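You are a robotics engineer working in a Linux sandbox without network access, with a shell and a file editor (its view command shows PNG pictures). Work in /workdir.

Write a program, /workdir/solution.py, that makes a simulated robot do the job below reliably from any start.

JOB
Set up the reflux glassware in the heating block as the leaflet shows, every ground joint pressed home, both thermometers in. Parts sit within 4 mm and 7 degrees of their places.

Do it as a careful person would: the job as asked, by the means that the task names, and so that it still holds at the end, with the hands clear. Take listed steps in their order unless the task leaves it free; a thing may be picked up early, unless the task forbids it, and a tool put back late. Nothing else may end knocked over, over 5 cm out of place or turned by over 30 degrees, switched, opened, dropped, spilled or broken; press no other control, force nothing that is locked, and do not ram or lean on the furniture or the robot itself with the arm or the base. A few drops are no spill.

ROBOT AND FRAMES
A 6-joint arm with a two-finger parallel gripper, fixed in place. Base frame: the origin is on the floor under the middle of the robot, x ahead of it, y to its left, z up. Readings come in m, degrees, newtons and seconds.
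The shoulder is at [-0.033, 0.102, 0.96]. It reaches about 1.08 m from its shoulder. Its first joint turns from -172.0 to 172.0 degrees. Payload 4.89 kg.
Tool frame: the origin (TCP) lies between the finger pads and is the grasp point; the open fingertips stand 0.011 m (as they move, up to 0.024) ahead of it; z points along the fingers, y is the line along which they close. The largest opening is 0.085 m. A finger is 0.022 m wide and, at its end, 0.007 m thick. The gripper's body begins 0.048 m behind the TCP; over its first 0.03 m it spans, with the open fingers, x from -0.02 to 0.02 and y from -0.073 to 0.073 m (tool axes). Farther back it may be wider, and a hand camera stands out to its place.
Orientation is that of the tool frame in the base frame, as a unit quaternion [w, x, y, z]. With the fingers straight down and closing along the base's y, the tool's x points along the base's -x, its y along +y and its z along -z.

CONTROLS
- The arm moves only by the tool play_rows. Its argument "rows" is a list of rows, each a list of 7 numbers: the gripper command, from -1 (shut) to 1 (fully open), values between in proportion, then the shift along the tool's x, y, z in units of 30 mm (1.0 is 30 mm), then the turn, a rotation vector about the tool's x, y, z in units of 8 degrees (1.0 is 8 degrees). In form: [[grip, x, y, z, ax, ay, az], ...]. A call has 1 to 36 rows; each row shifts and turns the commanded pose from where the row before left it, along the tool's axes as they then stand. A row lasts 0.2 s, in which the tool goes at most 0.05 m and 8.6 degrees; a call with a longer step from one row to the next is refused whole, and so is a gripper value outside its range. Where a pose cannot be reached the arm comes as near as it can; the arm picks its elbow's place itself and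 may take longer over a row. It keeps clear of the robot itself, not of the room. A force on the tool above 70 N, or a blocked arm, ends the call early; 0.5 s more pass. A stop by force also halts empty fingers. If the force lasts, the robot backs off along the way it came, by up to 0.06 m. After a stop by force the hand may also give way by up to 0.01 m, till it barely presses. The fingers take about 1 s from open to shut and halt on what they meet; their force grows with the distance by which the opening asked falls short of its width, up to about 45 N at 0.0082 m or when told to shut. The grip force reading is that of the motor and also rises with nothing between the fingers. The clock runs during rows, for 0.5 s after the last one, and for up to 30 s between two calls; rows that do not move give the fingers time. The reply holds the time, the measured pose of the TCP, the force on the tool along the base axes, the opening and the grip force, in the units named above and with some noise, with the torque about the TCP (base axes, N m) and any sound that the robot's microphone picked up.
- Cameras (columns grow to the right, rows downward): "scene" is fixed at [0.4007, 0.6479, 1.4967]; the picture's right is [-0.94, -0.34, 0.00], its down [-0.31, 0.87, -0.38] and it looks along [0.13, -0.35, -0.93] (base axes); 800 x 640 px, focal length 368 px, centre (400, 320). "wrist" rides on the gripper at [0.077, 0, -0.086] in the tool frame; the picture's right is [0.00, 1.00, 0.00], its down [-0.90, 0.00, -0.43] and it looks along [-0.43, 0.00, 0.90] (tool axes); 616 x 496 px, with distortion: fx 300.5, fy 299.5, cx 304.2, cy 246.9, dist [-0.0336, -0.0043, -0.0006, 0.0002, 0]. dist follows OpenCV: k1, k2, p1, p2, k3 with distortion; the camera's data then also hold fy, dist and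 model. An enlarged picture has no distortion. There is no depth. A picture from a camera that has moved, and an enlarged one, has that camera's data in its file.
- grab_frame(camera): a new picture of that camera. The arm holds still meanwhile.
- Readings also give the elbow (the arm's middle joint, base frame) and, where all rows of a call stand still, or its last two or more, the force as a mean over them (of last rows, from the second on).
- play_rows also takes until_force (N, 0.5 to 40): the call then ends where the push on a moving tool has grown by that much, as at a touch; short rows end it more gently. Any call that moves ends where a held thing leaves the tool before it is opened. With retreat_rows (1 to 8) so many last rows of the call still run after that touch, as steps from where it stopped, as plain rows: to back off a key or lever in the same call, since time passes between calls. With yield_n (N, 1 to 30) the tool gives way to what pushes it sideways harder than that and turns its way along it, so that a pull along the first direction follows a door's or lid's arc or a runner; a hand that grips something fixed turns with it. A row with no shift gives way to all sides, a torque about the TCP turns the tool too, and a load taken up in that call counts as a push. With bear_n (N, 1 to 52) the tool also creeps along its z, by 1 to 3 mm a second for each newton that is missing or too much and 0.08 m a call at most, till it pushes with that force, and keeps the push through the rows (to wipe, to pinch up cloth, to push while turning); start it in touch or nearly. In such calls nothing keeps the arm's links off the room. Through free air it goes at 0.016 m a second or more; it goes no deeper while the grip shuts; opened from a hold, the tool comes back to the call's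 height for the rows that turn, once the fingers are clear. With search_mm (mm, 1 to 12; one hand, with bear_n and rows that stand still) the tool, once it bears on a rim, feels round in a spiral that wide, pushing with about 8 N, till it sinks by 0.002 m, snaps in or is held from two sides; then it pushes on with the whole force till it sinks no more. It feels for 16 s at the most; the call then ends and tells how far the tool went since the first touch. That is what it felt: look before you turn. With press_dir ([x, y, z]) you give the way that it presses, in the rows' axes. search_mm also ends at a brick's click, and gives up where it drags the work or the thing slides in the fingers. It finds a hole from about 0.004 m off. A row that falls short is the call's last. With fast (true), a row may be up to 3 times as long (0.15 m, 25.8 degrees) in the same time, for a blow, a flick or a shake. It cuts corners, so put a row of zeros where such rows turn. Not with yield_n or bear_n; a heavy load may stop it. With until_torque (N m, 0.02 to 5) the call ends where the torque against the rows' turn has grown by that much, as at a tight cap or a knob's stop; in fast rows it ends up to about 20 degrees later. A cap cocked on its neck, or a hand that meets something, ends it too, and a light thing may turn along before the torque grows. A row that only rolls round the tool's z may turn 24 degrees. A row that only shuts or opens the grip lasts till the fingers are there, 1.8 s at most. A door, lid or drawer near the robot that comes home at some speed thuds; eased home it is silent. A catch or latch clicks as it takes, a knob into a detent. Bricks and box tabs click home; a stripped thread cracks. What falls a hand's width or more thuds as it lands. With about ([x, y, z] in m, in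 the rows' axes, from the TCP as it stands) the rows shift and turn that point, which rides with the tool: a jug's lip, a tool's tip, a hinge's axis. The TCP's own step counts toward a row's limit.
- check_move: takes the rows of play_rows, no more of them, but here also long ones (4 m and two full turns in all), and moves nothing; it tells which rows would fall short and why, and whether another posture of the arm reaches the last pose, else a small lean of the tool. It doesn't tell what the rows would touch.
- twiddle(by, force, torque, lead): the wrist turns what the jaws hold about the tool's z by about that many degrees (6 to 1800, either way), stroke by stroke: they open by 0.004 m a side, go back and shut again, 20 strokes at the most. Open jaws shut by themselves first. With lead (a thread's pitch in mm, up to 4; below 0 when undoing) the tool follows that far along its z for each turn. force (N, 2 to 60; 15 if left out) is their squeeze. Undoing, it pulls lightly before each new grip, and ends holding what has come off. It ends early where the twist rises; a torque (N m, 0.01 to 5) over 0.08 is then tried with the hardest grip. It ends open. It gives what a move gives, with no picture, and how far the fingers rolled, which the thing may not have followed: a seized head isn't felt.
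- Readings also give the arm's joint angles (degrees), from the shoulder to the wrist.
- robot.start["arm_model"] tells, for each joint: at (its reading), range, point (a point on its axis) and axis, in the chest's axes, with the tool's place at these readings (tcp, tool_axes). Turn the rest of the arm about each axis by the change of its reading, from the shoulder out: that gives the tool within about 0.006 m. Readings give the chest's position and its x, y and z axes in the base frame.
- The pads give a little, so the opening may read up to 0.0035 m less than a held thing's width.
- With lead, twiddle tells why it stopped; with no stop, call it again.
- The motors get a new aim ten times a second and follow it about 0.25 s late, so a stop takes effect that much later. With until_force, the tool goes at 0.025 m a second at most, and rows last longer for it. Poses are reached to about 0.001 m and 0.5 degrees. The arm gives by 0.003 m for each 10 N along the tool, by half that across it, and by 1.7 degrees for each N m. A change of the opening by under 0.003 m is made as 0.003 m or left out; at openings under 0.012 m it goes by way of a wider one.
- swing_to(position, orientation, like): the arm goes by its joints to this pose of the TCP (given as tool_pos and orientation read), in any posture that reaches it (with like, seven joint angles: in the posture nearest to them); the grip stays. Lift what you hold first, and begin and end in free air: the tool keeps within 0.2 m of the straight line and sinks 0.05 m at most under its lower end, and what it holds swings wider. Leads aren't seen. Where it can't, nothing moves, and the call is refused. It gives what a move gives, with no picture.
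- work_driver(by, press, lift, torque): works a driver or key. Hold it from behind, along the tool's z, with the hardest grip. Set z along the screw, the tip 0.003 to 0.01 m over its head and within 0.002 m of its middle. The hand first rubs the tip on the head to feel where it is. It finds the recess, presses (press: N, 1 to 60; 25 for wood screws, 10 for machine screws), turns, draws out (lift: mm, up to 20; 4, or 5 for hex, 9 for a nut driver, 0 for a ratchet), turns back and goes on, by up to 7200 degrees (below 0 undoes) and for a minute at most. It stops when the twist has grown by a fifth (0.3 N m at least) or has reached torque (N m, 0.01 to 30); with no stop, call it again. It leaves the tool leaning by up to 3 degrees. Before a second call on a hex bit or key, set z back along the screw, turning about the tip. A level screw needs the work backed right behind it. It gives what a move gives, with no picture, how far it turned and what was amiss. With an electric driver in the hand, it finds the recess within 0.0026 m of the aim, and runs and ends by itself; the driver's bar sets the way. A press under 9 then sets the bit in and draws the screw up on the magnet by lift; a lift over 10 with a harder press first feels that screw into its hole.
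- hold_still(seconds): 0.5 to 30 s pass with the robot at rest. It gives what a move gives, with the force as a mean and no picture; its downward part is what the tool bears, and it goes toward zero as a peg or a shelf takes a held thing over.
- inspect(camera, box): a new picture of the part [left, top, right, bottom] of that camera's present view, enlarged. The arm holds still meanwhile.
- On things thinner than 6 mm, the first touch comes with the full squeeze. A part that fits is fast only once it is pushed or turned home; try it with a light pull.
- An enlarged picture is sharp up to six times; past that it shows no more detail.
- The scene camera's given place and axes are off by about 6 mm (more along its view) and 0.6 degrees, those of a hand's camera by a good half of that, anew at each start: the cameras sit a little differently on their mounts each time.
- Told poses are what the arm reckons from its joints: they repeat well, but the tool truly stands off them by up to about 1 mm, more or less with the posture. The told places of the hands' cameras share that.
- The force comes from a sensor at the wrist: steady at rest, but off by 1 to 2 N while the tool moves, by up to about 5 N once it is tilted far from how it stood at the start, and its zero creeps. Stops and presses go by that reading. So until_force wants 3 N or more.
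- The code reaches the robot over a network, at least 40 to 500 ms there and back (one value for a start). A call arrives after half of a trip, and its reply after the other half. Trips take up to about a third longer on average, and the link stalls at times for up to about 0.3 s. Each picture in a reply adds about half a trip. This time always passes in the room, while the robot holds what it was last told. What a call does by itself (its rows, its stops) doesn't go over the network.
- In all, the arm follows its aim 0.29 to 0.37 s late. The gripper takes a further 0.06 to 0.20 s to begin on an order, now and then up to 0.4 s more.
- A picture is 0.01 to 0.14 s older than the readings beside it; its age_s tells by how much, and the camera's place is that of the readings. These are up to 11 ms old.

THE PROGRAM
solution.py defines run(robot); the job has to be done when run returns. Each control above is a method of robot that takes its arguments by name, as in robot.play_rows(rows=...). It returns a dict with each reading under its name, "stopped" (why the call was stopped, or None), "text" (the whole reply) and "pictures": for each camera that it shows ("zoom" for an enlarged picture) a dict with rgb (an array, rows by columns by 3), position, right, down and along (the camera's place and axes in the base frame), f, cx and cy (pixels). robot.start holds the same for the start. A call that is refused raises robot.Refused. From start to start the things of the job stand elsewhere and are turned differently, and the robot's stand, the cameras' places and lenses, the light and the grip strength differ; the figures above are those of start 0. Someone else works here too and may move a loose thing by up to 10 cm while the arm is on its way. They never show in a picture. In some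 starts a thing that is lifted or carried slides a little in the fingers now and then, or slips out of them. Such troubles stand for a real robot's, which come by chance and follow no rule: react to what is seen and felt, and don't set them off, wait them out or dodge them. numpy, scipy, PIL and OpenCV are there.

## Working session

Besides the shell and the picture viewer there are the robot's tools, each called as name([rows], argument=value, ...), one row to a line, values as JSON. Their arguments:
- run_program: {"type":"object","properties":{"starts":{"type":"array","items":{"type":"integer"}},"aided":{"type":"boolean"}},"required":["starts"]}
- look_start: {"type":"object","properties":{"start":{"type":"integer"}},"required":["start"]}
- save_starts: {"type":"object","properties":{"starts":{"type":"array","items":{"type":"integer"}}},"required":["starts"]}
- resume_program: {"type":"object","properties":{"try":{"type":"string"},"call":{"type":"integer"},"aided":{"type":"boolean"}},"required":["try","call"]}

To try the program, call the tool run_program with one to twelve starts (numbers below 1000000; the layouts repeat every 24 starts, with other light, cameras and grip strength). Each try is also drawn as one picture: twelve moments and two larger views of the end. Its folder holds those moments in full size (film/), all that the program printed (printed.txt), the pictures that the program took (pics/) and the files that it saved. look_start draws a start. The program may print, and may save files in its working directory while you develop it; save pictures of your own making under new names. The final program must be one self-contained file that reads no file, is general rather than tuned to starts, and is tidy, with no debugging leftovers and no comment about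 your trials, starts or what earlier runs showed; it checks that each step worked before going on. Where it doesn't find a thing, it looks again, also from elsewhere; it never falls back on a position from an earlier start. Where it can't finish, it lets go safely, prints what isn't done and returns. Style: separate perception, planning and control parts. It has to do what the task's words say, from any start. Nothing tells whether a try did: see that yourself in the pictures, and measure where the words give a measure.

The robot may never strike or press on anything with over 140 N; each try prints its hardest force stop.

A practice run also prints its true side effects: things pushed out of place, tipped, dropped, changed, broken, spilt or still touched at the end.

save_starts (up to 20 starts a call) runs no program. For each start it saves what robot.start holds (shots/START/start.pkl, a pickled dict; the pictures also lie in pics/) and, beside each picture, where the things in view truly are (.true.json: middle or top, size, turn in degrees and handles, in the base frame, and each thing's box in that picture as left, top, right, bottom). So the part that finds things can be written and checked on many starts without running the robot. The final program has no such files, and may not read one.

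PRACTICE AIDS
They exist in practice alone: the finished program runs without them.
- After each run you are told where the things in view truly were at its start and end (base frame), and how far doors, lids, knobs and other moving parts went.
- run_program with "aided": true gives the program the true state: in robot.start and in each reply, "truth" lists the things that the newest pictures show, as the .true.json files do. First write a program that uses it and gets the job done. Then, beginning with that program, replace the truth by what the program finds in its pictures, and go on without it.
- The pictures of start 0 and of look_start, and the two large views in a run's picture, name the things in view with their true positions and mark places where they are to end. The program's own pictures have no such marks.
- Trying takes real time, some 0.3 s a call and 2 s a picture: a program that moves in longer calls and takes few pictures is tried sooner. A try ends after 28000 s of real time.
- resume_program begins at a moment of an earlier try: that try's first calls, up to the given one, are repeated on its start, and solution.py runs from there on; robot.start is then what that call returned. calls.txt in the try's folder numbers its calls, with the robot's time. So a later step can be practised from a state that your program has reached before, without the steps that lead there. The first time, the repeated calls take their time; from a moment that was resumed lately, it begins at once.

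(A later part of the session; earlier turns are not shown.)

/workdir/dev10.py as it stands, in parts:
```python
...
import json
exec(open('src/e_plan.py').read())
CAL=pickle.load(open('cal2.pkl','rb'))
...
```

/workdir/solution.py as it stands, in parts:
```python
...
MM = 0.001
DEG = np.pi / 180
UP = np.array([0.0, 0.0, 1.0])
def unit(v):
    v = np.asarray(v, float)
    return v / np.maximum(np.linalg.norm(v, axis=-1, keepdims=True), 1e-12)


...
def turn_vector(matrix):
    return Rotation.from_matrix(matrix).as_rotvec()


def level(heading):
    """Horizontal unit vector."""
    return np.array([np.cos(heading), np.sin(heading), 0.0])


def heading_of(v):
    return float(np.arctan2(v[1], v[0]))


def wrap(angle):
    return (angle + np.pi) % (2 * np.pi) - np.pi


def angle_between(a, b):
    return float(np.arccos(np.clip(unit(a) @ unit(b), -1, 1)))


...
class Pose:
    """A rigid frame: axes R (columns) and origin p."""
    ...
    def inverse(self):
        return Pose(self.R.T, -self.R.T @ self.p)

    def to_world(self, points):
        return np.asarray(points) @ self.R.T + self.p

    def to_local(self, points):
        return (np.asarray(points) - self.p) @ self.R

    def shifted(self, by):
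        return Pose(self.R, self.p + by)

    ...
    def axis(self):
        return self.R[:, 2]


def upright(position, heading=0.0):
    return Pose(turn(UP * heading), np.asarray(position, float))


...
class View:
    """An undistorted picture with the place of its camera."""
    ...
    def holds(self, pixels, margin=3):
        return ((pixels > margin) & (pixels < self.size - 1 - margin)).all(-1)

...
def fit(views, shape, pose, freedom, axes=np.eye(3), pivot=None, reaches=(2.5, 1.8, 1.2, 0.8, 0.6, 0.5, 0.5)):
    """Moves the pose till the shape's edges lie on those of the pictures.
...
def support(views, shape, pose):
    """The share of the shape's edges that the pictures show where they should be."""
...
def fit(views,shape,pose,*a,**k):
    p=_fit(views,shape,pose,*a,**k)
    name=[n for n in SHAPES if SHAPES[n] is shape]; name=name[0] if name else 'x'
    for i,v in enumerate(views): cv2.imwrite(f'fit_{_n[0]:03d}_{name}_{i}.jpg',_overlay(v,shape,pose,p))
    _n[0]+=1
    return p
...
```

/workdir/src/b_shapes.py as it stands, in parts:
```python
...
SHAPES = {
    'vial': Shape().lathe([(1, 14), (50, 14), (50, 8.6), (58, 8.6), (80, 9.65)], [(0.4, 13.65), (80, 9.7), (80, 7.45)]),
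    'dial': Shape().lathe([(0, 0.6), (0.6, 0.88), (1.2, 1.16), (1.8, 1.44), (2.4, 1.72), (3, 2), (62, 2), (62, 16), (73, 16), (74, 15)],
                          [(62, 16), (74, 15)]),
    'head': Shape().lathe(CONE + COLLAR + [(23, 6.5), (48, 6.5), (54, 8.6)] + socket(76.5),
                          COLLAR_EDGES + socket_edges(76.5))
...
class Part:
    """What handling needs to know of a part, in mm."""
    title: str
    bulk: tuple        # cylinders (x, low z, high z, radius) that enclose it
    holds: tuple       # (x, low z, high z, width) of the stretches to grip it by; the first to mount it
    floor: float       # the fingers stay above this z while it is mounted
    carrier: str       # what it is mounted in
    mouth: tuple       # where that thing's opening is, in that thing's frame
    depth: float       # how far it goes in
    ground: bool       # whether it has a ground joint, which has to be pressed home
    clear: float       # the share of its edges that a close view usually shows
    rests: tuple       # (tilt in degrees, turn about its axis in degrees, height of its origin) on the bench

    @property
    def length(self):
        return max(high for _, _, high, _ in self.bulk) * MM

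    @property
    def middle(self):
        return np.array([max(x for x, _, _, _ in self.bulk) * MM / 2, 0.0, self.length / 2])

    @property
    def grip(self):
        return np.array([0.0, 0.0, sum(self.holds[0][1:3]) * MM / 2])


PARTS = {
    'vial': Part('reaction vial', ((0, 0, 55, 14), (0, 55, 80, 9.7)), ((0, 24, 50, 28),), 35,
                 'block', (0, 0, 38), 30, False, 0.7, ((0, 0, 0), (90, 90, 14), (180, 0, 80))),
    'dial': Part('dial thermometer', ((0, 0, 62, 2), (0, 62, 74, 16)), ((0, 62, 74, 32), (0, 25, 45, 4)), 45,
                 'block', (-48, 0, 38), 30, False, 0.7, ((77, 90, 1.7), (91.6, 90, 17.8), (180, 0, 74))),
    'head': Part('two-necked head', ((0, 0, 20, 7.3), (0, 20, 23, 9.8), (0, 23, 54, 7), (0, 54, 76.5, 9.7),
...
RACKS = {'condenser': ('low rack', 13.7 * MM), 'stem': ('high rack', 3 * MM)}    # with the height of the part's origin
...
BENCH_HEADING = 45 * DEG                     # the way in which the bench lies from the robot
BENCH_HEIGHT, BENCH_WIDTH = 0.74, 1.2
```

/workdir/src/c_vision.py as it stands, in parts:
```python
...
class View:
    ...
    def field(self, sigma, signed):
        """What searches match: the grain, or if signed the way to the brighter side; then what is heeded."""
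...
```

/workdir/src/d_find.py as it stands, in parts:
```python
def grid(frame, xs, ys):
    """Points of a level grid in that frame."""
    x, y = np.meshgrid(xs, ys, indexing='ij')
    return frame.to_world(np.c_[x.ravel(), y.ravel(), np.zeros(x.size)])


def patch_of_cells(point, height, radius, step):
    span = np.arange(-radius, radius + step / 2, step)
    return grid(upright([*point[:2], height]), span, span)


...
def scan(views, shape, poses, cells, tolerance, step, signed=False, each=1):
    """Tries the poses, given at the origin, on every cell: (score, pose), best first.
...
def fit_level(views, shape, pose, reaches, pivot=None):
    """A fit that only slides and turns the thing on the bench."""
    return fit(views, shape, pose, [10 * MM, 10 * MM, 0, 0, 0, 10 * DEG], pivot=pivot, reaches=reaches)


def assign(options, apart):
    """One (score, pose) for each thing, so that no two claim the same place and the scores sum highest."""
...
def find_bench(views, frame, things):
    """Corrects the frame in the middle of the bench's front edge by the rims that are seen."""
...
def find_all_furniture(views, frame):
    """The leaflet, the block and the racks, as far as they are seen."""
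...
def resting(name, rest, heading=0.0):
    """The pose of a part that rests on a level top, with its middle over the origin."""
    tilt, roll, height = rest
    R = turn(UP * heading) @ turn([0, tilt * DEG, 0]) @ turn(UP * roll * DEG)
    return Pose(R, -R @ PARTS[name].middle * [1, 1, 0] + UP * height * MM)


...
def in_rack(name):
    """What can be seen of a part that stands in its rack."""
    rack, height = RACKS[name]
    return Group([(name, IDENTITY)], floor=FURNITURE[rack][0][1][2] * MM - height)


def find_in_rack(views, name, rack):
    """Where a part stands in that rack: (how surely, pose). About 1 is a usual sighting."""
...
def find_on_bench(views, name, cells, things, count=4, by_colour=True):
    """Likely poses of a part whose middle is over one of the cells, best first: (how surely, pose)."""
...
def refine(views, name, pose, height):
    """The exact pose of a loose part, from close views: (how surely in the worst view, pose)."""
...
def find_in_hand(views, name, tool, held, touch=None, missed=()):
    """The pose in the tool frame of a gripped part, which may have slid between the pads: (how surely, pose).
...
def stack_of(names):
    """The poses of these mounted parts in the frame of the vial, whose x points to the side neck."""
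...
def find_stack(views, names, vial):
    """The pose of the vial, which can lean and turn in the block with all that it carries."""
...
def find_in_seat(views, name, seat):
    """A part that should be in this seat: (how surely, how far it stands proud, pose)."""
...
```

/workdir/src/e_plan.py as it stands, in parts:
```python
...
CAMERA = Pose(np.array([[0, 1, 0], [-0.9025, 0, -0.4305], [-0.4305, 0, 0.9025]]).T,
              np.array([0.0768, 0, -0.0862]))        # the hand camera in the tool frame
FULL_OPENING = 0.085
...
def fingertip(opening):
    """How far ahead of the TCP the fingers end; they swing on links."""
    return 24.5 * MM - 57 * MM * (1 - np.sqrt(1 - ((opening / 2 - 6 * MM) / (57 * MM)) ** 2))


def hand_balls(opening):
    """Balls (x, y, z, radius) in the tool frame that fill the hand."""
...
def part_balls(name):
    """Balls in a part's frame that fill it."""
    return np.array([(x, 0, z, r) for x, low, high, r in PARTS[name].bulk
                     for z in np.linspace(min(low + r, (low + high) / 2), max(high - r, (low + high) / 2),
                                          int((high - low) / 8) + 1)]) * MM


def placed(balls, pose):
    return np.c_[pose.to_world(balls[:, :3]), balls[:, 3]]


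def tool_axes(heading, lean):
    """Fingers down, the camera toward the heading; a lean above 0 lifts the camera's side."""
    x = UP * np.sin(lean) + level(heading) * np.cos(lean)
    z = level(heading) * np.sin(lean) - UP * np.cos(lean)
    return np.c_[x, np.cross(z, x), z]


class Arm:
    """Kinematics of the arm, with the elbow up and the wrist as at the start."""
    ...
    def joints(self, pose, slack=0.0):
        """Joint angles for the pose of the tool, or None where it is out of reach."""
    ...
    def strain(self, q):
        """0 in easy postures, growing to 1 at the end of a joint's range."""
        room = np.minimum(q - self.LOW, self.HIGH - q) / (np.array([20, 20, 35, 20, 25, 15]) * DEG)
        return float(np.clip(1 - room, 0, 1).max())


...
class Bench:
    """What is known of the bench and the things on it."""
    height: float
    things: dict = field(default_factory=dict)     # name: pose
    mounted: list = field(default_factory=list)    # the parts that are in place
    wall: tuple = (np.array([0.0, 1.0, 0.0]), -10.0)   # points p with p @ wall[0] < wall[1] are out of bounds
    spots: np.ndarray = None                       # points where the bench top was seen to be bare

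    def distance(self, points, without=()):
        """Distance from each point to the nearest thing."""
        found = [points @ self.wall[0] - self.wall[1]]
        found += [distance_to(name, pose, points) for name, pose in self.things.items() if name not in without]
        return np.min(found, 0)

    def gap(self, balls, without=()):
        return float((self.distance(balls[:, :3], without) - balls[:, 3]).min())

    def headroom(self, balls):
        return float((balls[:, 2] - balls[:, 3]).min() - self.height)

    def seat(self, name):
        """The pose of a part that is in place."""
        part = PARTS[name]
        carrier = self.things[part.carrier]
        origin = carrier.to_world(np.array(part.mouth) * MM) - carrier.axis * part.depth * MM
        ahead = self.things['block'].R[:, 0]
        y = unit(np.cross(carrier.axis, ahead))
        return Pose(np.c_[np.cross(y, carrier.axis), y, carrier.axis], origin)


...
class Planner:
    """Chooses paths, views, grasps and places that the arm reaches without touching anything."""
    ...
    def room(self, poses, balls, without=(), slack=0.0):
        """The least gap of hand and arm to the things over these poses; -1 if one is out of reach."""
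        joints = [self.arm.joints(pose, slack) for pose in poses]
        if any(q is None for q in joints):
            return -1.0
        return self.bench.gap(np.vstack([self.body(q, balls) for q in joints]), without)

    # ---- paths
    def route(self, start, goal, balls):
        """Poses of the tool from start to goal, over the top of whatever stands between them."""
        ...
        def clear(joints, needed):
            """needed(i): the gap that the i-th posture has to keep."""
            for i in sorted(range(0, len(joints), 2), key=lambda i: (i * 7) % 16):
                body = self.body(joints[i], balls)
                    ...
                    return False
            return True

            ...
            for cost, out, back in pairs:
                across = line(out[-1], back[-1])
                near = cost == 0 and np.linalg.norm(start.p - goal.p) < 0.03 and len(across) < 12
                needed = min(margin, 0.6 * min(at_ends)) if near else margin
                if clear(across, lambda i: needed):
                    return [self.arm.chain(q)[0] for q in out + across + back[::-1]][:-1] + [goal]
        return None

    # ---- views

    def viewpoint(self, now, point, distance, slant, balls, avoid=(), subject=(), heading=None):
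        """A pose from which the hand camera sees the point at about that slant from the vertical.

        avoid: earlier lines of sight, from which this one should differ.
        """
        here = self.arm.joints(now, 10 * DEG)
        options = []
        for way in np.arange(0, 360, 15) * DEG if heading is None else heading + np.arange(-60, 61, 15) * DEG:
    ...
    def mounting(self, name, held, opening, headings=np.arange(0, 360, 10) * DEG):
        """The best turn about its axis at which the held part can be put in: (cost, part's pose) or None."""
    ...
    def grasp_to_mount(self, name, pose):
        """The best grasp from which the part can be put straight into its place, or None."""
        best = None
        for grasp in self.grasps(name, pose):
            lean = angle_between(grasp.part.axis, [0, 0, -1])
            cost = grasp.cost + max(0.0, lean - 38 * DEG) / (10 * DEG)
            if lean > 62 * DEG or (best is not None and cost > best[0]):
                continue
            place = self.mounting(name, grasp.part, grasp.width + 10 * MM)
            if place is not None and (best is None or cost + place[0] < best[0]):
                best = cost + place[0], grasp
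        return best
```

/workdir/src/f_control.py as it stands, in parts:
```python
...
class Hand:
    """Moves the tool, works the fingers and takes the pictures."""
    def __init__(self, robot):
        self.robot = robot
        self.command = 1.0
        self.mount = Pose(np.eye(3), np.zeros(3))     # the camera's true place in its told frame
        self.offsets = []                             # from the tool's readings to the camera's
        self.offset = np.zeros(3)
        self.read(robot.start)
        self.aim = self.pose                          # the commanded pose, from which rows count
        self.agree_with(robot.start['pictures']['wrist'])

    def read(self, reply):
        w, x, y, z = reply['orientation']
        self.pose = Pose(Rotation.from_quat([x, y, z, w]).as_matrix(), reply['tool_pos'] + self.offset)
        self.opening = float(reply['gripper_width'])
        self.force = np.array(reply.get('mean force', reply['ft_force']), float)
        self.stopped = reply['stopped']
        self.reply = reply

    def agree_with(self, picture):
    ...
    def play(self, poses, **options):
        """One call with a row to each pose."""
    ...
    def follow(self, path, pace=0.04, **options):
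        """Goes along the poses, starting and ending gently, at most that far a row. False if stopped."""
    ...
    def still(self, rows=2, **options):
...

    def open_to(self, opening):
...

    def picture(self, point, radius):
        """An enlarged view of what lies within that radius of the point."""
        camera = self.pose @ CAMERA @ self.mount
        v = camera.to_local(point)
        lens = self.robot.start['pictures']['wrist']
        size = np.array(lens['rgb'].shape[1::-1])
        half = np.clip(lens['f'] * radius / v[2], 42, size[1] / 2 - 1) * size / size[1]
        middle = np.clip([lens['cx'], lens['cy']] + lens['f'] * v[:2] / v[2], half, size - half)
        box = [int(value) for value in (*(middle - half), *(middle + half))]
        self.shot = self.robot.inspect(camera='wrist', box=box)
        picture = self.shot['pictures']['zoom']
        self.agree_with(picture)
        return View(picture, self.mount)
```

```bash
cd /workdir && python - <<'E'
import re
p='src/e_plan.py'; s=open(p).read()
s=s.replace('''    height: float
    things: dict = field(default_factory=dict)     # name: pose
    mounted: list = field(default_factory=list)    # the parts that are in place
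    wall: tuple = (np.array([0.0, 1.0, 0.0]), -10.0)   # points p with p @ wall[0] < wall[1] are out of bounds
    spots: np.ndarray = None                       # points where the bench top was seen to be bare

    def distance(self, points, without=()):
        """Distance from each point to the nearest thing."""
        found = [points @ self.wall[0] - self.wall[1]]
''','''    frame: Pose                                    # the middle of its front edge, with x ahead
    things: dict = field(default_factory=dict)     # name: pose
    mounted: list = field(default_factory=list)    # the parts that are in place

    @property
    def height(self):
        return self.frame.p[2]

    def distance(self, points, without=()):
        """Distance from each point to the nearest thing, or to the wall at the bench's right end."""
        found = [self.frame.to_local(points)[:, 1] + BENCH_WIDTH / 2]
''')
s=s.replace('''        return self.bench.gap(np.vstack([self.body(q, balls) for q in joints]), without)
''','''        body = np.vstack([self.body(q, balls) for q in joints])
        return min(self.bench.gap(body, without), self.bench.headroom(body[body[:, 3] > 0.04]) - 0.01)
''')
s=s.replace('''    # ---- views
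''','''    def way_out(self, tool, opening):
        """Where the open hand can go straight from a part that it has let go."""
        balls = hand_balls(opening)
        ways = [0.05 * unit(UP * share - tool.axis * (1 - share)) for share in (0, 0.25, 0.5, 0.75, 1)]

        def merit(way):
            gaps = [self.room([tool.shifted(way * t)], balls, slack=5 * DEG) for t in (0.15, 0.3, 0.5, 0.75, 1)]
            return min(min(gaps), 3 * MM) + 0.1 * gaps[-1]
        return tool.shifted(max(ways, key=merit))

    # ---- views
''')
s=s.replace('''            cost = grasp.cost + max(0.0, lean - 38 * DEG) / (10 * DEG)
            if lean > 62 * DEG or (best is not None and cost > best[0]):
                continue
''','''            cost = grasp.cost + max(0.0, lean - 38 * DEG) / (15 * DEG)
            if lean > 95 * DEG or (best is not None and cost > best[0]):
                continue
''')
s=s.rstrip('\n')+'''

    def pressing(self, name):
        """The tool with its shut fingertips on the top of a mounted part, or None."""
        top = self.bench.things[name].to_world(UP * PARTS[name].top)
        options = []
        for heading, lean in product(np.arange(0, 360, 20) * DEG, (0, 10 * DEG, -10 * DEG)):
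            axes = tool_axes(heading, lean)
            tool = Pose(axes, top - axes[:, 2] * fingertip(0))
            gap = self.room([tool.shifted(UP * rise) for rise in (-0.004, 0.02)], hand_balls(0), (name,))
            if gap > 3 * MM:
                options.append((self.arm.strain(self.arm.joints(tool)) + 10 * abs(lean) - min(gap, 0.02) / 0.01, tool))
        return min(options, key=lambda option: option[0])[1] if options else None

    def turning(self, name, angle):
        """A grasp on a mounted part and the path that turns the glassware by as much of the angle as it can."""
        vial = self.bench.things['vial']
        riders = [other for other in self.bench.mounted if other != 'dial']
        grasps = self.grasps(name, self.bench.things[name])
        for share, grasp in product((1, 0.5, 0.25), grasps):
            path = [grasp.tool.turned(vial.axis * angle * t, vial.p) for t in np.linspace(0, share, 13)[1:]]
            if self.room(path, hand_balls(grasp.opening), riders) > 4 * MM:
                return grasp, path
        return None

    def free_places(self, name):
        """Poses in which a part can rest on free stretches of the bench, the handiest first."""
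        spots = grid(self.bench.frame, np.arange(0.08, 0.42, 0.02), np.arange(-0.48, 0.49, 0.02))
        room = self.bench.distance(spots + UP * 0.02, (name,))
        cost = 5 * np.maximum(0, 1 - room / 0.13) + np.abs(np.linalg.norm((spots - self.arm.base)[:, :2], axis=1) - 0.72) / 0.1
        cost[room < PARTS[name].length / 2 + 0.015] = np.inf
        for _ in range(5):
            if cost.min() == np.inf:
                return
            spot = spots[cost.argmin()]
            cost[np.linalg.norm(spots - spot, axis=1) < 0.08] = np.inf
            for angle, rest in product((0, 35, -35, 70, -70, 105, -105), PARTS[name].rests):
                if rest[0] < 180:
                    yield resting(name, rest, heading_of(self.arm.base - spot) + angle * DEG).shifted(spot)

    def laying(self, name, held, opening, place):
        """The tool's pose that rests the held part in that place, or None."""
        balls = hand_balls(opening)
        rolls = [0.0] if name == 'head' else np.arange(0, 360, 15) * DEG
        tools = [place @ upright([0, 0, 0], roll) @ held.inverse() for roll in rolls]
        for tool in sorted(tools, key=lambda tool: tool.axis[2])[:6]:
            body = placed(balls, tool)
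            if self.bench.headroom(body) > 0.5 * MM and self.bench.headroom(body[body[:, 3] > 10 * MM]) > 8 * MM \\
                    and self.room([tool, tool.shifted(UP * 0.04)], balls, (name,)) > 6 * MM:
                return tool
        return None

    def relaying(self, name, pose, limit):
        """A grasp and a new place for a part, from which mounting it costs under the limit; or None."""
        grasps = self.grasps(name, pose, any_hold=True)
        for place in self.free_places(name):
            grasp = next((grasp for grasp in grasps[:40] if self.laying(name, grasp.part, grasp.opening, place)), None)
            if grasp is not None and (self.grasp_to_mount(name, place) or [np.inf])[0] < limit:
                return grasp, place
        return None


'''
open(p,'w').write(s)

p='src/b_shapes.py'; s=open(p).read()
s=s.replace('''    @property
    def middle(self):''','''    @property
    def top(self):
        return max(high for x, _, high, _ in self.bulk if x == 0) * MM

    @property
    def middle(self):''')
open(p,'w').write(s)

p='src/f_control.py'; s=open(p).read()
s=s.replace('''        self.offset = np.zeros(3)
        self.read''','''        self.offset = np.zeros(3)
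        self.sounds = ''
        self.read''')
s=s.replace('''        self.reply = reply
''','''        self.sounds += str(reply.get('heard') or '')
''')
s=s.replace('''        self.shot = self.robot.inspect(camera='wrist', box=box)
        picture = self.shot['pictures']['zoom']
''','''        picture = self.robot.inspect(camera='wrist', box=box)['pictures']['zoom']
''')
open(p,'w').write(s)
E
cat > src/g_job.py <<'E'
class Setback(Exception):
    """A step did not work out."""


@dataclass
class Load:
    """The part in the fingers."""
    name: str
    pose: Pose         # in the tool frame
    width: float


class Mover:
    """Carries out guarded motions, and knows what the hand holds."""

    def __init__(self, hand, planner):
        self.hand, self.planner, self.bench = hand, planner, planner.bench
        self.load = None
        self.lost = {}         # name: where a part left the fingers

    def balls(self):
        balls = hand_balls(min(self.hand.opening + 2 * MM, FULL_OPENING))
        if self.load is None:
            return balls
        return np.vstack([balls, placed(part_balls(self.load.name), self.load.pose)])

    def check_load(self):
        if self.load is not None and (self.hand.stopped or self.hand.opening < self.load.width - 3 * MM):
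            self.hand.still(4)
            if self.hand.opening < 0.5 * self.load.width:
                name, pose = self.load.name, self.hand.pose @ self.load.pose
                self.lost[name], self.load = pose.to_world(PARTS[name].middle), None
                raise Setback('it slipped out of the fingers')

    def move(self, path, pace=0.04, **options):
        """False if a touch ended the motion."""
        free = self.hand.follow(path, pace, **options)
        self.check_load()
        return free

    def go(self, goal):
        """Takes the tool through free air to that pose."""
        path = self.planner.route(self.hand.aim, goal, self.balls())
        if path is None:
            raise Setback('there is no free way for the arm')
        if not self.move(path):
            raise Setback('the arm was stopped on its way')

    def trim(self, goal):
        """Takes out what the tool stands off a pose that it was sent to."""
        for _ in range(2):
            miss = goal.p - self.hand.pose.p
            if np.linalg.norm(miss) < 0.35 * MM:
                break
            aim = self.hand.aim.shifted(miss)
            self.hand.play([aim.shifted(UP * 2 * MM), aim.shifted(UP * 2 * MM), aim, aim])
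        self.check_load()

    def close_on(self, grasp):
        """From the start of the way in, goes round the part and grips it."""
        hand, start = self.hand, self.hand.aim
        if not self.move([start.shifted(grasp.tool.p - hand.pose.p)], 0.01, until_force=5) \
                and np.linalg.norm(hand.pose.p - grasp.tool.p) > 3 * MM:
            self.move([start], 0.02)
            raise Setback('the fingers met something on their way in')
        tool = hand.pose
        hand.open_to(0)
        if abs(hand.opening - grasp.width + 0.5 * MM) > 2.5 * MM:
            hand.open_to(grasp.opening)
            self.move([start], 0.02)
            raise Setback('the fingers did not close on it squarely')
        return tool

    def lift(self, name, grasp):
        """Grips a loose part and lifts it clear."""
        pose = self.bench.things[name]
        held = self.close_on(grasp).inverse() @ pose
        pinch = held.to_world([0, 0, -held.p @ held.axis]) if name != 'head' else np.zeros(3)
        held = held.turned(np.cross(held.axis, held.axis * [1, 0, 1]), pinch).shifted(-pinch * [0, 1, 0])
        self.load = Load(name, held, grasp.width)
        del self.bench.things[name]
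        racked = name in RACKS and pose.axis[2] > 0.9
        if not self.move([self.hand.aim.shifted(0.06 * pose.axis if racked else 0.02 * UP)], 0.01, until_force=12):
            raise Setback('it caught on something as it was lifted')
        self.move([self.hand.aim.shifted(0.025 * UP)], 0.02)

    def let_go(self, opening):
        """Opens the fingers and draws the hand back."""
        self.load = None
        self.hand.open_to(opening)
        self.move([self.planner.way_out(self.hand.aim, opening)], 0.015)

    def lay(self, places):
        """Rests the held part in the first of these places that can be reached."""
        name, opening = self.load.name, self.load.width + 10 * MM
        tool = next(filter(None, (self.planner.laying(name, self.load.pose, opening, place) for place in places)), None)
        if tool is None:
            raise Setback('there is no free place to lay it')
        self.go(tool.shifted(UP * 0.035))
        self.move([tool.shifted(UP * 0.012)], 0.015, until_force=4)
        self.move([tool.shifted(-UP * 0.006)], 0.002, until_force=3)
        self.bench.things[name] = self.hand.pose @ self.load.pose
        self.let_go(opening)

    def push(self, way, force, travel):
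        """Pushes that way till the force is reached or the travel is used up. True if a joint snapped home."""
        self.hand.sounds = ''
        self.move([self.hand.aim.shifted(way * travel)], 0.002, until_force=force)
        return 'snap' in self.hand.sounds

    def press_from_above(self, name):
        """Presses on the top of a mounted part with the shut fingers. False if it took no force."""
        tool = self.planner.pressing(name)
        if tool is None:
            raise Setback('its top is out of reach')
        self.hand.open_to(0)
        self.go(tool.shifted(UP * 0.025))
        touched = not self.move([tool.shifted(-UP * 0.005)], 0.004, until_force=4)
        if touched:
            self.push(-UP, 25, 0.016)
        self.move([tool.shifted(UP * 0.03)], 0.015)
        return touched


# ======================================================================================
# The job
# ======================================================================================

class Scout:
    """Takes the camera round and keeps what is known of the bench up to date."""

    def __init__(self, mover):
        self.mover, self.hand, self.planner, self.bench = mover, mover.hand, mover.planner, mover.bench
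        self.surveys = 0
        self.leads = {}        # name: poses in which the last survey may have seen the part

    def look(self, point, radius, distance, slant, unlike=(), subject=(), heading=None):
        """A view of the point, from another side than the earlier views."""
        pose = self.planner.viewpoint(self.hand.aim, point, distance, slant * DEG, self.mover.balls(),
                                      [point - view.camera.p for view in unlike], subject, heading)
        if pose is None:
            raise Setback('the camera cannot be brought there')
        self.mover.go(pose)
        return self.hand.picture(point, radius)

    def overview(self):
        """Views of the whole bench from high above, from other places each time."""
        self.surveys += 1
        shift = 0.03 * np.array([np.sin(2.1 * (self.surveys - 1)), np.sin(1.3 * (self.surveys - 1)), 0])
        tiles = [(0.11, y, 0) for y in (0.45, 0.15, -0.15, -0.45)] + [(0.37, y, 0) for y in (-0.45, -0.15, 0.15, 0.45)]
        self.bench.things['unseen'] = self.bench.frame
        try:
            return [self.look(self.bench.frame.to_world(tile + shift), 0.17, 0.44, 10 + 12 * ((self.surveys - 1) % 3),
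                              subject=('unseen',)) for tile in tiles]
        finally:
            del self.bench.things['unseen']

    def cells(self):
        return grid(self.bench.frame, np.arange(0.01, 0.52, 0.003), np.arange(-0.58, 0.58, 0.003))

    def survey(self):
        """Finds the furniture and the parts, and how the camera sits on the hand."""
        bench = self.bench
        for _ in range(3):
            views = self.overview()
            furniture = find_all_furniture(views, bench.frame)
            if len(furniture) == 4:
                break
        if 'block' not in furniture:
            raise Setback('the heating block was not found')
        bench.things.update(furniture)
        bench.frame = find_bench(views, bench.frame, furniture)
        for name, (rack, _) in RACKS.items():
            if rack in furniture:
                bench.things[name] = find_in_rack(views, name, furniture[rack])[1]
        loose = [name for name in PARTS if name not in RACKS]
        self.leads = {name: find_on_bench(views, name, self.cells(), bench.things) for name in loose}
        options = {name: leads for name, leads in self.leads.items() if leads}
        bench.things.update({name: pose for name, (_, pose) in assign(options, 0.035).items()})
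        self.calibrate()
        for view in views:
            view.camera = view.told @ self.hand.mount
        for name in set(furniture) - {'block'}:
            pose = upright([*furniture[name].p[:2], bench.height], heading_of(furniture[name].R[:, 0]))
            bench.things[name] = fit_level(views, SHAPES[name], pose, (5, 3, 2, 1.5))

    def calibrate(self):
        block = self.bench.things['block']
        top, views = block.to_world(UP * 0.03), []
        for turned, distance, slant in ((180, 0.24, 40), (120, 0.3, 5), (60, 0.24, 35), (0, 0.24, 15), (-60, 0.3, 40), (-120, 0.24, 20)):
            views.append(self.look(top, 0.085, distance, slant, subject=('block',), heading=heading_of(block.p) + turned * DEG))
        mount, block = calibrate(views, SHAPES['block'], block)
        if min(support([view], SHAPES['block'], block) for view in views) < 0.4:
            raise Setback('the views of the heating block do not agree')
        self.hand.mount, self.bench.things['block'] = mount, block
        self.bench.frame = self.bench.frame.shifted(UP * (block.p[2] - self.bench.height))

    def others(self, name):
        return {other: pose for other, pose in self.bench.things.items() if other != name}

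    def examine(self, name, point, reach):
        """The exact pose of a loose part whose middle is within reach of the point; None if it is not there."""
        part, height = PARTS[name], self.bench.height
        radius = part.length / 2 + 0.02
        views = [self.look(point, radius + reach, 0.2 + 1.2 * reach, 15, subject=(name,))]
        cells = patch_of_cells(point, height, reach, 0.002 if reach < 0.03 else 0.003)
        found = find_on_bench(views, name, cells, self.others(name), by_colour=reach > 0.03)
        if not found or found[0][0] < 0.6:
            return None
        pose = found[0][1]
        if reach > 0.03:
            return self.examine(name, pose.to_world(part.middle), 0.012)
        self.bench.things[name] = pose
        views.append(self.look(pose.to_world(part.middle), radius, 0.2, 45, views, (name,)))
        score, pose = max((refine(views, name, option, height) for rival, option in found if rival > 0.8 * found[0][0]),
                          key=lambda entry: entry[0])
        return pose if score > 0.62 else None

    def examine_rack(self, name):
        """The exact pose of a part that stands in its rack; None if it is not there."""
        part, pose, views = PARTS[name], self.bench.things[name], []
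        point = pose.to_world(UP * 0.62 * part.length)
        for _ in range(2):
            views.append(self.look(point, 0.55 * part.length, 0.25, 55, views, (name,)))
        rack, height = RACKS[name]
        foot = upright([*pose.p[:2], self.bench.height])
        _, pose = scan(views, in_rack(name), [upright(UP * height)], patch_of_cells(foot.p, foot.p[2], 0.012, 0.002), MM, 3 * MM)[0]
        score, pose = refine(views, name, pose, self.bench.height)
        return pose if score > 0.62 else None

    def sightings(self, name):
        """Looks for a part in ever wider circles; gives its pose or None after each look."""
        part, bench = PARTS[name], self.bench
        pose, last = bench.things.get(name), self.mover.lost.pop(name, None)
        if pose is not None:
            last = pose.to_world(part.middle)
            yield self.examine_rack(name) if name in RACKS and pose.axis[2] > 0.9 else self.examine(name, last, 0.02)
        if last is not None:
            yield self.examine(name, np.r_[last[:2], bench.height + 0.01], 0.12)
        for _ in range(3):
            for _, lead in self.leads.pop(name, []):
                yield self.examine(name, lead.to_world(part.middle), 0.02)
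            views = self.overview()
            self.leads[name] = find_on_bench(views, name, self.cells(), self.others(name))

    def locate(self, name):
        pose = next(filter(None, self.sightings(name)), None)
        if pose is None:
            self.bench.things.pop(name, None)
            raise Setback('it was not found')
        self.bench.things[name] = pose

    def still_there(self, name):
        """From where the hand is, checks that a loose part has not been moved."""
        part, pose = PARTS[name], self.bench.things[name]
        view = self.hand.picture(pose.to_world(part.middle), part.length / 2 + 0.02)
        shape = in_rack(name) if name in RACKS and pose.axis[2] > 0.9 else SHAPES[name]
        fitted = fit([view], shape, pose, [2 * MM, 2 * MM, 0, 0, 0, 2 * DEG], pivot=part.middle, reaches=(1.5, 1, 0.7, 0.5))
        moved = np.linalg.norm(fitted.to_world(part.grip) - pose.to_world(part.grip))
        return support([view], shape, fitted) > 0.45 * part.clear and moved < 2 * MM

    def check_assembly(self, name=None):
        """Measures the block and what stands in it, from two sides. Gives close views of the named part."""
        bench = self.bench
        block = bench.things['block']
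        top = max([bench.things[other].to_world(UP * PARTS[other].length)[2] for other in bench.mounted] + [block.p[2] + 0.04])
        tall = top - block.p[2]
        point, views, close = block.p + UP * tall / 2, [], []
        for _ in range(2):
            views.append(self.look(point, max(0.085, 0.62 * tall), max(0.25, 1.1 * tall), 55, views, ('block', *bench.mounted)))
            if name is not None:
                part = PARTS[name]
                close.append(self.hand.picture(bench.things[name].to_world(UP * (part.depth * MM + part.length) / 2),
                                               (part.length - part.depth * MM) / 2 + 0.03))
        self.place_block(fit_level(views, SHAPES['block'], block, (4, 2.5, 1.5, 1, 0.7)))
        if support(views, SHAPES['block'], bench.things['block']) < 0.4:
            raise Setback('the heating block has moved')
        if 'vial' in bench.mounted:
            self.place_stack(find_stack(views + close, bench.mounted, bench.things['vial']))
        return close

    def place_block(self, block):
        motion = block @ self.bench.things['block'].inverse()
        for name in ('block', *self.bench.mounted):
            self.bench.things[name] = motion @ self.bench.things[name]

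    def place_stack(self, vial):
        self.bench.things.update({name: vial @ pose for name, pose in stack_of(self.bench.mounted).items()})

    def regard_load(self, touch, missed):
        """Corrects the pose of the held part by what the camera shows of it."""
        load, hand = self.mover.load, self.hand
        part, pose = PARTS[load.name], hand.pose @ load.pose
        views = [hand.picture(pose.to_world(part.middle * [1, 1, 0.9]), 0.6 * part.length + 0.01),
                 hand.picture(pose.p, 0.03)]
        score, load.pose = find_in_hand(views, load.name, views[0].told @ CAMERA.inverse(), load.pose, touch, missed)
        return score


class Job:
    ATTEMPTS = 5
    HOVER = 0.018          # of a part's end over the mouth that it is to enter

    def __init__(self, robot):
        self.hand = Hand(robot)
        self.bench = Bench(upright(UP * BENCH_HEIGHT + 0.55 * level(BENCH_HEADING), BENCH_HEADING))
        self.planner = Planner(Arm(robot.start), self.bench)
        self.mover = Mover(self.hand, self.planner)
        self.scout = Scout(self.mover)

    def take(self, name):
        """Gets the part into the hand in a way in which it can be mounted."""
        for _ in range(3):
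            self.scout.locate(name)
            pose = self.bench.things[name]
            cost, grasp = self.planner.grasp_to_mount(name, pose) or (np.inf, None)
            detour = self.planner.relaying(name, pose, min(cost - 2, 6)) if cost > 4.5 else None
            if detour is None and grasp is None:
                raise Setback('it cannot be gripped as it lies')
            self.pick(name, grasp if detour is None else detour[0])
            if detour is None:
                return
            self.mover.lay([detour[1]])
        raise Setback('it does not stay as it is laid')

    def pick(self, name, grasp):
        self.hand.open_to(grasp.opening)
        self.mover.go(grasp.tool.shifted(grasp.entry))
        if not self.scout.still_there(name):
            raise Setback('it has been moved')
        self.mover.lift(name, grasp)

    def insert(self, name):
        """Lowers the held part into its seat. Gives the seat."""
        mover, hand, load = self.mover, self.hand, self.mover.load
        depth = PARTS[name].depth * MM
        place = self.planner.mounting(name, load.pose, load.width + 10 * MM)
        if place is None:
            raise Setback('its place is out of reach')
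        seat = place[1]

        def tool_at(rise):
            return seat.shifted(seat.axis * rise) @ load.pose.inverse()
        mover.go(tool_at(depth + self.HOVER))
        touch, missed = None, []
        for _ in range(6):
            self.scout.regard_load(touch, missed)
            above = tool_at(depth + 0.006)
            mover.move([tool_at(depth + self.HOVER), above], 0.01)
            mover.trim(above)
            begun = hand.aim
            free = mover.move([begun.shifted(-seat.axis * 0.014)], 0.0015, until_force=4) and \
                mover.move([begun.shifted(-seat.axis * (depth + 0.016))], 0.003, until_force=4)
            short = ((hand.pose @ load.pose).p - seat.p) @ seat.axis
            if not free and short < depth - 0.008:
                return seat
            mouth = hand.pose.to_local(seat.p + seat.axis * depth)
            normal = seat.axis @ hand.pose.R
            touch = normal, mouth @ normal
            missed.append(mouth)
            mover.move([begun.shifted(seat.axis * (self.HOVER - 0.006))], 0.01)
        raise Setback('it does not go into its place')

    def mount(self, name):
        part, bench, mover = PARTS[name], self.bench, self.mover
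        self.take(name)
        seat = self.insert(name)
        home = not part.ground or mover.push(-seat.axis, 17, 0.011)
        bench.things[name] = seat
        bench.mounted.append(name)
        if name == 'head':
            self.scout.place_stack(Pose(seat.R, bench.things['vial'].p))
        mover.let_go(mover.load.width + 10 * MM)
        views = self.scout.check_assembly(name)
        score, proud, _ = find_in_seat(views, name, bench.things[name])
        if score < 0.5 or proud > 3 * MM:
            raise Setback('it is not in its place')
        if not home:
            mover.press_from_above(name)
            self.scout.check_assembly()
        self.align()

    def align(self):
        """Turns the glassware in the block till the side neck points to the spare holes."""
        bench = self.bench
        for _ in range(5):
            if 'head' not in bench.mounted:
                return
            angle = wrap(heading_of(bench.things['block'].R[:, 0]) - heading_of(bench.things['head'].R[:, 0]))
            if abs(angle) < 2.5 * DEG:
                return
            handles = [name for name in reversed(bench.mounted) if PARTS[name].ground]
            plan = next(filter(None, (self.planner.turning(name, angle) for name in handles)), None)
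            if plan is None:
                break
            grasp, path = plan
            self.hand.open_to(grasp.opening)
            self.mover.go(grasp.tool.shifted(grasp.entry))
            self.mover.close_on(grasp)
            self.mover.move(path, 0.01)
            self.scout.place_stack(path[-1] @ grasp.tool.inverse() @ bench.things['vial'])
            self.mover.let_go(grasp.opening)
            self.scout.check_assembly()
        raise Setback('the side neck does not point to the spare holes')

    def run(self):
        self.scout.survey()
        for name in PARTS:
            for attempt in range(self.ATTEMPTS):
                try:
                    self.mount(name)
                    break
                except Setback as setback:
                    print(f'{PARTS[name].title}: {setback}')
                    if name in self.bench.mounted or attempt == self.ATTEMPTS - 1:
                        raise
                    if self.mover.load is not None:
                        self.mover.lay(self.planner.free_places(name))


def run(robot):
    job = Job(robot)
    try:
        job.run()
    except (Setback, robot.Refused) as trouble:
        print('Not done:', trouble)
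E
cat > tail_dev.py <<'E'

# ---------------- development tail
import pickle, time, sys, traceback
np.set_printoptions(linewidth=220, suppress=True, precision=1)
NAMES={'vial':'reaction vial','dial':'dial thermometer','head':'two-necked head','adapter':'thermometer adapter','stem':'stem thermometer','condenser':'air condenser','tube':'drying tube','block':'heating block'}
PICS=[]; CALLS=[]; G={'job':None,'t0':time.process_time(),'clock':0,'n':0,'truth':{}}
def pack(o):
    if isinstance(o,View): return ('View',o.index,pack(o.told.inverse()@o.camera))
    if isinstance(o,Pose): return ('Pose',o.R,o.p)
    if isinstance(o,dict): return {k:pack(v) for k,v in o.items()}
    if isinstance(o,list): return [pack(v) for v in o]
    if isinstance(o,tuple): return tuple(pack(v) for v in o)
    if isinstance(o,(Shape,Group)): return 'shape'
    return o
def say(*a): print(f'[{G["n"]:3d} p{len(PICS):<3d}]',*a)
def err(name,pose):
    t=G['truth'].get(NAMES[name])
    if t is None or pose is None: return ''
    mid=PARTS[name].middle if name in PARTS else UP*0.019
    return f"err {(pose.to_world(mid)-G['job'].hand.offset-t['centre'])/MM} tilt {angle_between(pose.axis,UP)/DEG:.1f}/{t['tilt']}"+(f" yaw {heading_of(pose.R[:,0])/DEG:.1f}/{t['yaw']}" if name in('head','block') else '')
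class Spy:
    def __init__(s,r): s.r=r; s.start=r.start; s.Refused=r.Refused
    def __getattr__(s,k):
        def call(**a):
            r=getattr(s.r,k)(**a); G['n']+=1; G['clock']=r.get('clock',0)
            if k=='inspect':
                PICS.append((r['pictures']['zoom'],r.get('truth'),G['job'].hand.offset)); G['truth']={t['name']:t for t in r.get('truth') or []}
            if r.get('heard'): say('   heard',r['heard'])
            if r.get('stopped') and 'until_force' not in a: say('   STOPPED',r['stopped'])
            return r
        return call
_vi=View.__init__
def _vinit(s,p,m): _vi(s,p,m); s.index=len(PICS)-1
View.__init__=_vinit
def spy(name,show):
    f=globals()[name]
    def g(*a,**k):
        t=time.process_time(); r=f(*a,**k); CALLS.append((name,pack(a),pack(k),pack(r)))
        txt=show(a,r)
        if txt: say('  ',name,txt,f'{time.process_time()-t:.1f}s')
        return r
    globals()[name]=g
spy('find_all_furniture',lambda a,r:str(list(r)))
spy('find_on_bench',lambda a,r:f'{a[1]} '+' '.join(f'{s:.2f}' for s,_ in r)+(' '+err(a[1],r[0][1]) if r and len(a[0])<3 else ''))
spy('refine',lambda a,r:f'{a[1]} {r[0]:.2f} '+err(a[1],r[1]))
spy('calibrate',lambda a,r:f'{r[0].p/MM} {turn_vector(r[0].R)/DEG} z {r[1].p[2]:.4f} '+err('block',r[1])+' '+' '.join(f'{support([v],a[1],r[1]):.2f}' for v in a[0]))
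spy('find_in_hand',lambda a,r:f'{a[1]} {r[0]:.2f} d {(r[1].p-a[3].p)/MM} {np.cross(a[3].axis,r[1].axis)/DEG} prior '+err(a[1],a[2]@a[3])+' post '+err(a[1],a[2]@r[1]))
spy('find_stack',lambda a,r:f'lean {r.axis[:2]/DEG} yaw {wrap(heading_of(r.R[:,0])-heading_of(G["job"].bench.things["block"].R[:,0]))/DEG:.1f} '+' '.join(n+' '+err(n,r@p) for n,p in list(stack_of(a[1]).items())[-1:]))
spy('find_in_seat',lambda a,r:f'{a[1]} {r[0]:.2f} proud {r[1]/MM:.1f} side {(r[2].p-a[2].p)[:2]/MM} '+err(a[1],r[2]))
def spym(cls,name,show):
    f=getattr(cls,name)
    def g(*a,**k):
        t=time.process_time(); r=f(*a,**k); txt=show(a,k,r)
        if txt: say('  ',name,txt,f'{time.process_time()-t:.1f}s')
        return r
    setattr(cls,name,g)
spym(Planner,'grasp_to_mount',lambda a,k,r:f'{a[1]} '+('None' if r is None else f'cost {r[0]:.1f} lean {angle_between(r[1].part.axis,[0,0,-1])/DEG:.0f} open {(r[1].opening-r[1].width)/MM:.0f}'))
spym(Planner,'relaying',lambda a,k,r:f'{a[1]} '+('None' if r is None else f'cost {r[0].cost:.1f} to {r[1].p/MM}'))
spym(Scout,'still_there',lambda a,k,r:None if r else 'NO')
spym(Scout,'place_block',lambda a,k,r:err('block',a[1]))
def _mv(a,k,r):
    m=a[0]; h=m.hand
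    if 'until_force' in k and not r:
        s=''
        if m.load is not None and PARTS[m.load.name].carrier in m.bench.things:
            s=f'to seat {((h.pose@m.load.pose).p-m.bench.seat(m.load.name).p)/MM}'
        return f'touch({k["until_force"]}) {s} F {h.force} w {h.opening/MM:.1f}'
spym(Mover,'move',_mv)
spym(Mover,'trim',lambda a,k,r:f'{(a[0].hand.pose.p-a[1].p)/MM} {turn_vector(a[0].hand.pose.R@a[1].R.T)/DEG}')
spym(Mover,'close_on',lambda a,k,r:f'{(r.p-a[1].tool.p)/MM} w {a[0].hand.opening/MM:.1f} F {a[0].hand.force}')
_m=Job.mount
def _mount(s,name): say('==',name,f'clock {G["clock"]:.0f} cpu {time.process_time()-G["t0"]:.0f}'); CALLS.append(('bench',pack(dict(s.bench.things)),pack(s.bench.frame),name)); return _m(s,name)
Job.mount=_mount
_ji=Job.__init__
def _jinit(s,r): G['job']=s; _ji(s,r)
Job.__init__=_jinit
_run=run
def run(robot):
    try: _run(Spy(robot))
    except Exception: print(traceback.format_exc()[-900:])
    finally:
        for p,_,_ in PICS: p['rgb']=cv2.imencode('.png',p['rgb'],[cv2.IMWRITE_PNG_COMPRESSION,1])[1]
        pickle.dump((PICS,CALLS),open('log.pkl','wb'))
        say('END mounted',len(G['job'].bench.mounted),f'clock {G["clock"]:.0f} cpu {time.process_time()-G["t0"]:.0f}')
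E
cat > build.py <<'E'
import sys,glob
src=''.join(open(f).read().rstrip('\n')+'\n\n\n' for f in sorted(glob.glob('src/*.py'))).rstrip('\n')+'\n'
open('solution.py','w').write(src+(open('tail_dev.py').read() if 'dev' in sys.argv else ''))
E
python build.py dev && python -c "import solution"; df -h /workdir | tail -1; du -sh runs
```

```text
/dev/vda        252G  2.0G   80G   3% /
610M	runs
```

run_program(starts=[3], aided=true)

```text
start 3: the program ran to its end; ended at 395 s after 170 calls; force stops 0; side effects: stem thermometer is still touched; picture: runs/017_start3/film.png
truly, at the start (base frame, m): heating block middle [0.467, 0.508, 0.759], turned 12.0 degrees; reaction vial middle [0.614, 0.288, 0.78], turned -63.0 degrees; stem thermometer middle [0.861, 0.387, 0.831], turned -56.0 degrees; dial thermometer middle [0.838, 0.195, 0.75], turned -53.0 degrees; two-necked head middle [0.701, 0.23, 0.749], turned -162.0 degrees; thermometer adapter middle [0.539, 0.414, 0.751], turned 68.0 degrees; air condenser middle [0.447, 0.78, 0.811], turned -58.0 degrees; drying tube middle [0.736, 0.537, 0.75], turned -126.0 degrees
truly, at the end (base frame, m): heating block middle [0.467, 0.508, 0.759], turned 12.0 degrees; reaction vial middle [0.467, 0.508, 0.788], turned -9.0 degrees; stem thermometer middle [0.86, 0.384, 0.916], turned -56.0 degrees; dial thermometer middle [0.418, 0.498, 0.785], turned 73.0 degrees; two-necked head middle [0.487, 0.512, 0.849], turned 12.0 degrees; thermometer adapter middle [0.467, 0.508, 0.885], turned 101.0 degrees; air condenser middle [0.447, 0.78, 0.811], turned -58.0 degrees; drying tube middle [0.736, 0.537, 0.75], turned -126.0 degrees; glassware stand middle [0.849, 0.405, 0.765], turned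 -56.0 degrees; leaflet middle [0.776, 0.792, 0.873], turned -57.0 degrees
[100 p38 ]    close_on [-0.2 -0.2  0.1] w 18.9 F [-0.1 -0.   1.9] 0.0s
[105 p40 ]    find_in_hand head 0.80 d [-0.5  0.4 -0.2] [-0.2 -0.1  0.2] prior err [-0.3  1.1  0.6] tilt 0.4/1 yaw 12.1/12.0 post err [0.  0.7 1.1] tilt 0.4/1 yaw 11.7/12.0 1.0s
[108 p40 ]    trim [ 0.  -0.9  0.7] [-0.2  0.1  0. ] 0.0s
[110 p40 ]    move touch(4) to seat [-0.7 -0.8 19.9] F [-1.   0.4  2.4] w 18.9 0.0s
[113 p42 ]    find_in_hand head 1.01 d [-1.  -1.   0.6] [ 0.5 -0.4 -0.4] prior err [-0.3  0.7  1.1] tilt 0.2/1 yaw 12.2/13.0 post err [-0.7  0.1  1. ] tilt 0.9/1 yaw 13.0/13.0 1.1s
[116 p42 ]    trim [0.7 0.2 0.1] [-0.1 -0.2  0.2] 0.0s
[119 p42 ]    move touch(4) to seat [1.3 0.  1.6] F [-1.2 -0.1  2.3] w 18.9 0.0s
[120 p42 ]    heard snap
[121 p42 ]    move touch(17) to seat [0.9 0.3 0.4] F [-1.8 -0.   2. ] w 18.9 0.0s
[129 p46 ]    place_block err [-1.3  0.   0.7] tilt 0.0/0 yaw 12.1/12.0 0.0s
[129 p46 ]    find_stack lean [-0.1 -0.1] yaw 0.0 head err [-0.8 -0.   0.7] tilt 0.1/0 yaw 12.1/12.0 1.0s
[129 p46 ]    find_in_seat head 1.18 proud -0.0 side [ 0.1 -0. ] err [-0.8 -0.   0.7] tilt 0.1/0 yaw 12.1/12.0 0.1s
[129 p46 ] == adapter clock 0 cpu 75
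[131 p47 ]    find_on_bench adapter 1.11 0.51 0.45 err [-0.8  0.3  0.8] tilt 90.0/90 0.2s
[133 p48 ]    refine adapter 1.10 err [-0.6  0.1  0.8] tilt 90.0/90 0.1s
[133 p48 ]    grasp_to_mount adapter cost 0.1 lean 38 open 14 1.0s
[138 p49 ]    close_on [ 0.2 -0.1  0.2] w 22.0 F [ 1.5 -1.1 -0.8] 0.0s
[143 p51 ]    find_in_hand adapter 1.09 d [ 0.  -0.4  0.1] [-0.2  0.   0.2] prior err [-0.5  0.6  1.7] tilt 0.1/0 post err [-1.   0.5  1.6] tilt 0.2/0 0.4s
[146 p51 ]    trim [-0.1 -0.4  0.1] [ 0.  -0.2 -0.1] 0.0s
[149 p51 ]    move touch(4) to seat [0.5 0.2 2.2] F [-1.6  0.9  2.9] w 22.0 0.0s
[150 p51 ]    heard snap
[151 p51 ]    move touch(17) to seat [0.6 0.4 0.9] F [-0.9  0.3  1.6] w 22.0 0.0s
[159 p55 ]    place_block err [-0.8  0.   0.7] tilt 0.0/0 yaw 12.2/12.0 0.0s
[159 p55 ]    find_stack lean [-0.2 -0.3] yaw 0.3 adapter err [-0.5 -0.7  0. ] tilt 0.3/0 1.3s
[159 p55 ]    find_in_seat adapter 1.16 proud 0.2 side [0.4 0.3] err [-0.4 -0.6  0.3] tilt 1.2/0 0.1s
[159 p55 ] == stem clock 0 cpu 82
[163 p57 ]    refine stem 0.99 err [-1.6  0.1  0.3] tilt 1.7/2 0.1s
[163 p57 ]    grasp_to_mount stem cost 0.6 lean 0 open 14 1.0s
[168 p58 ]    close_on [ 0.5  0.5 -0.3] w 13.7 F [-1.2 -0.2  1.1] 0.0s
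stem thermometer: there is no free way for the arm
Not done: there is no free place to lay it
[170 p58 ] END mounted 4 clock 395 cpu 87
```

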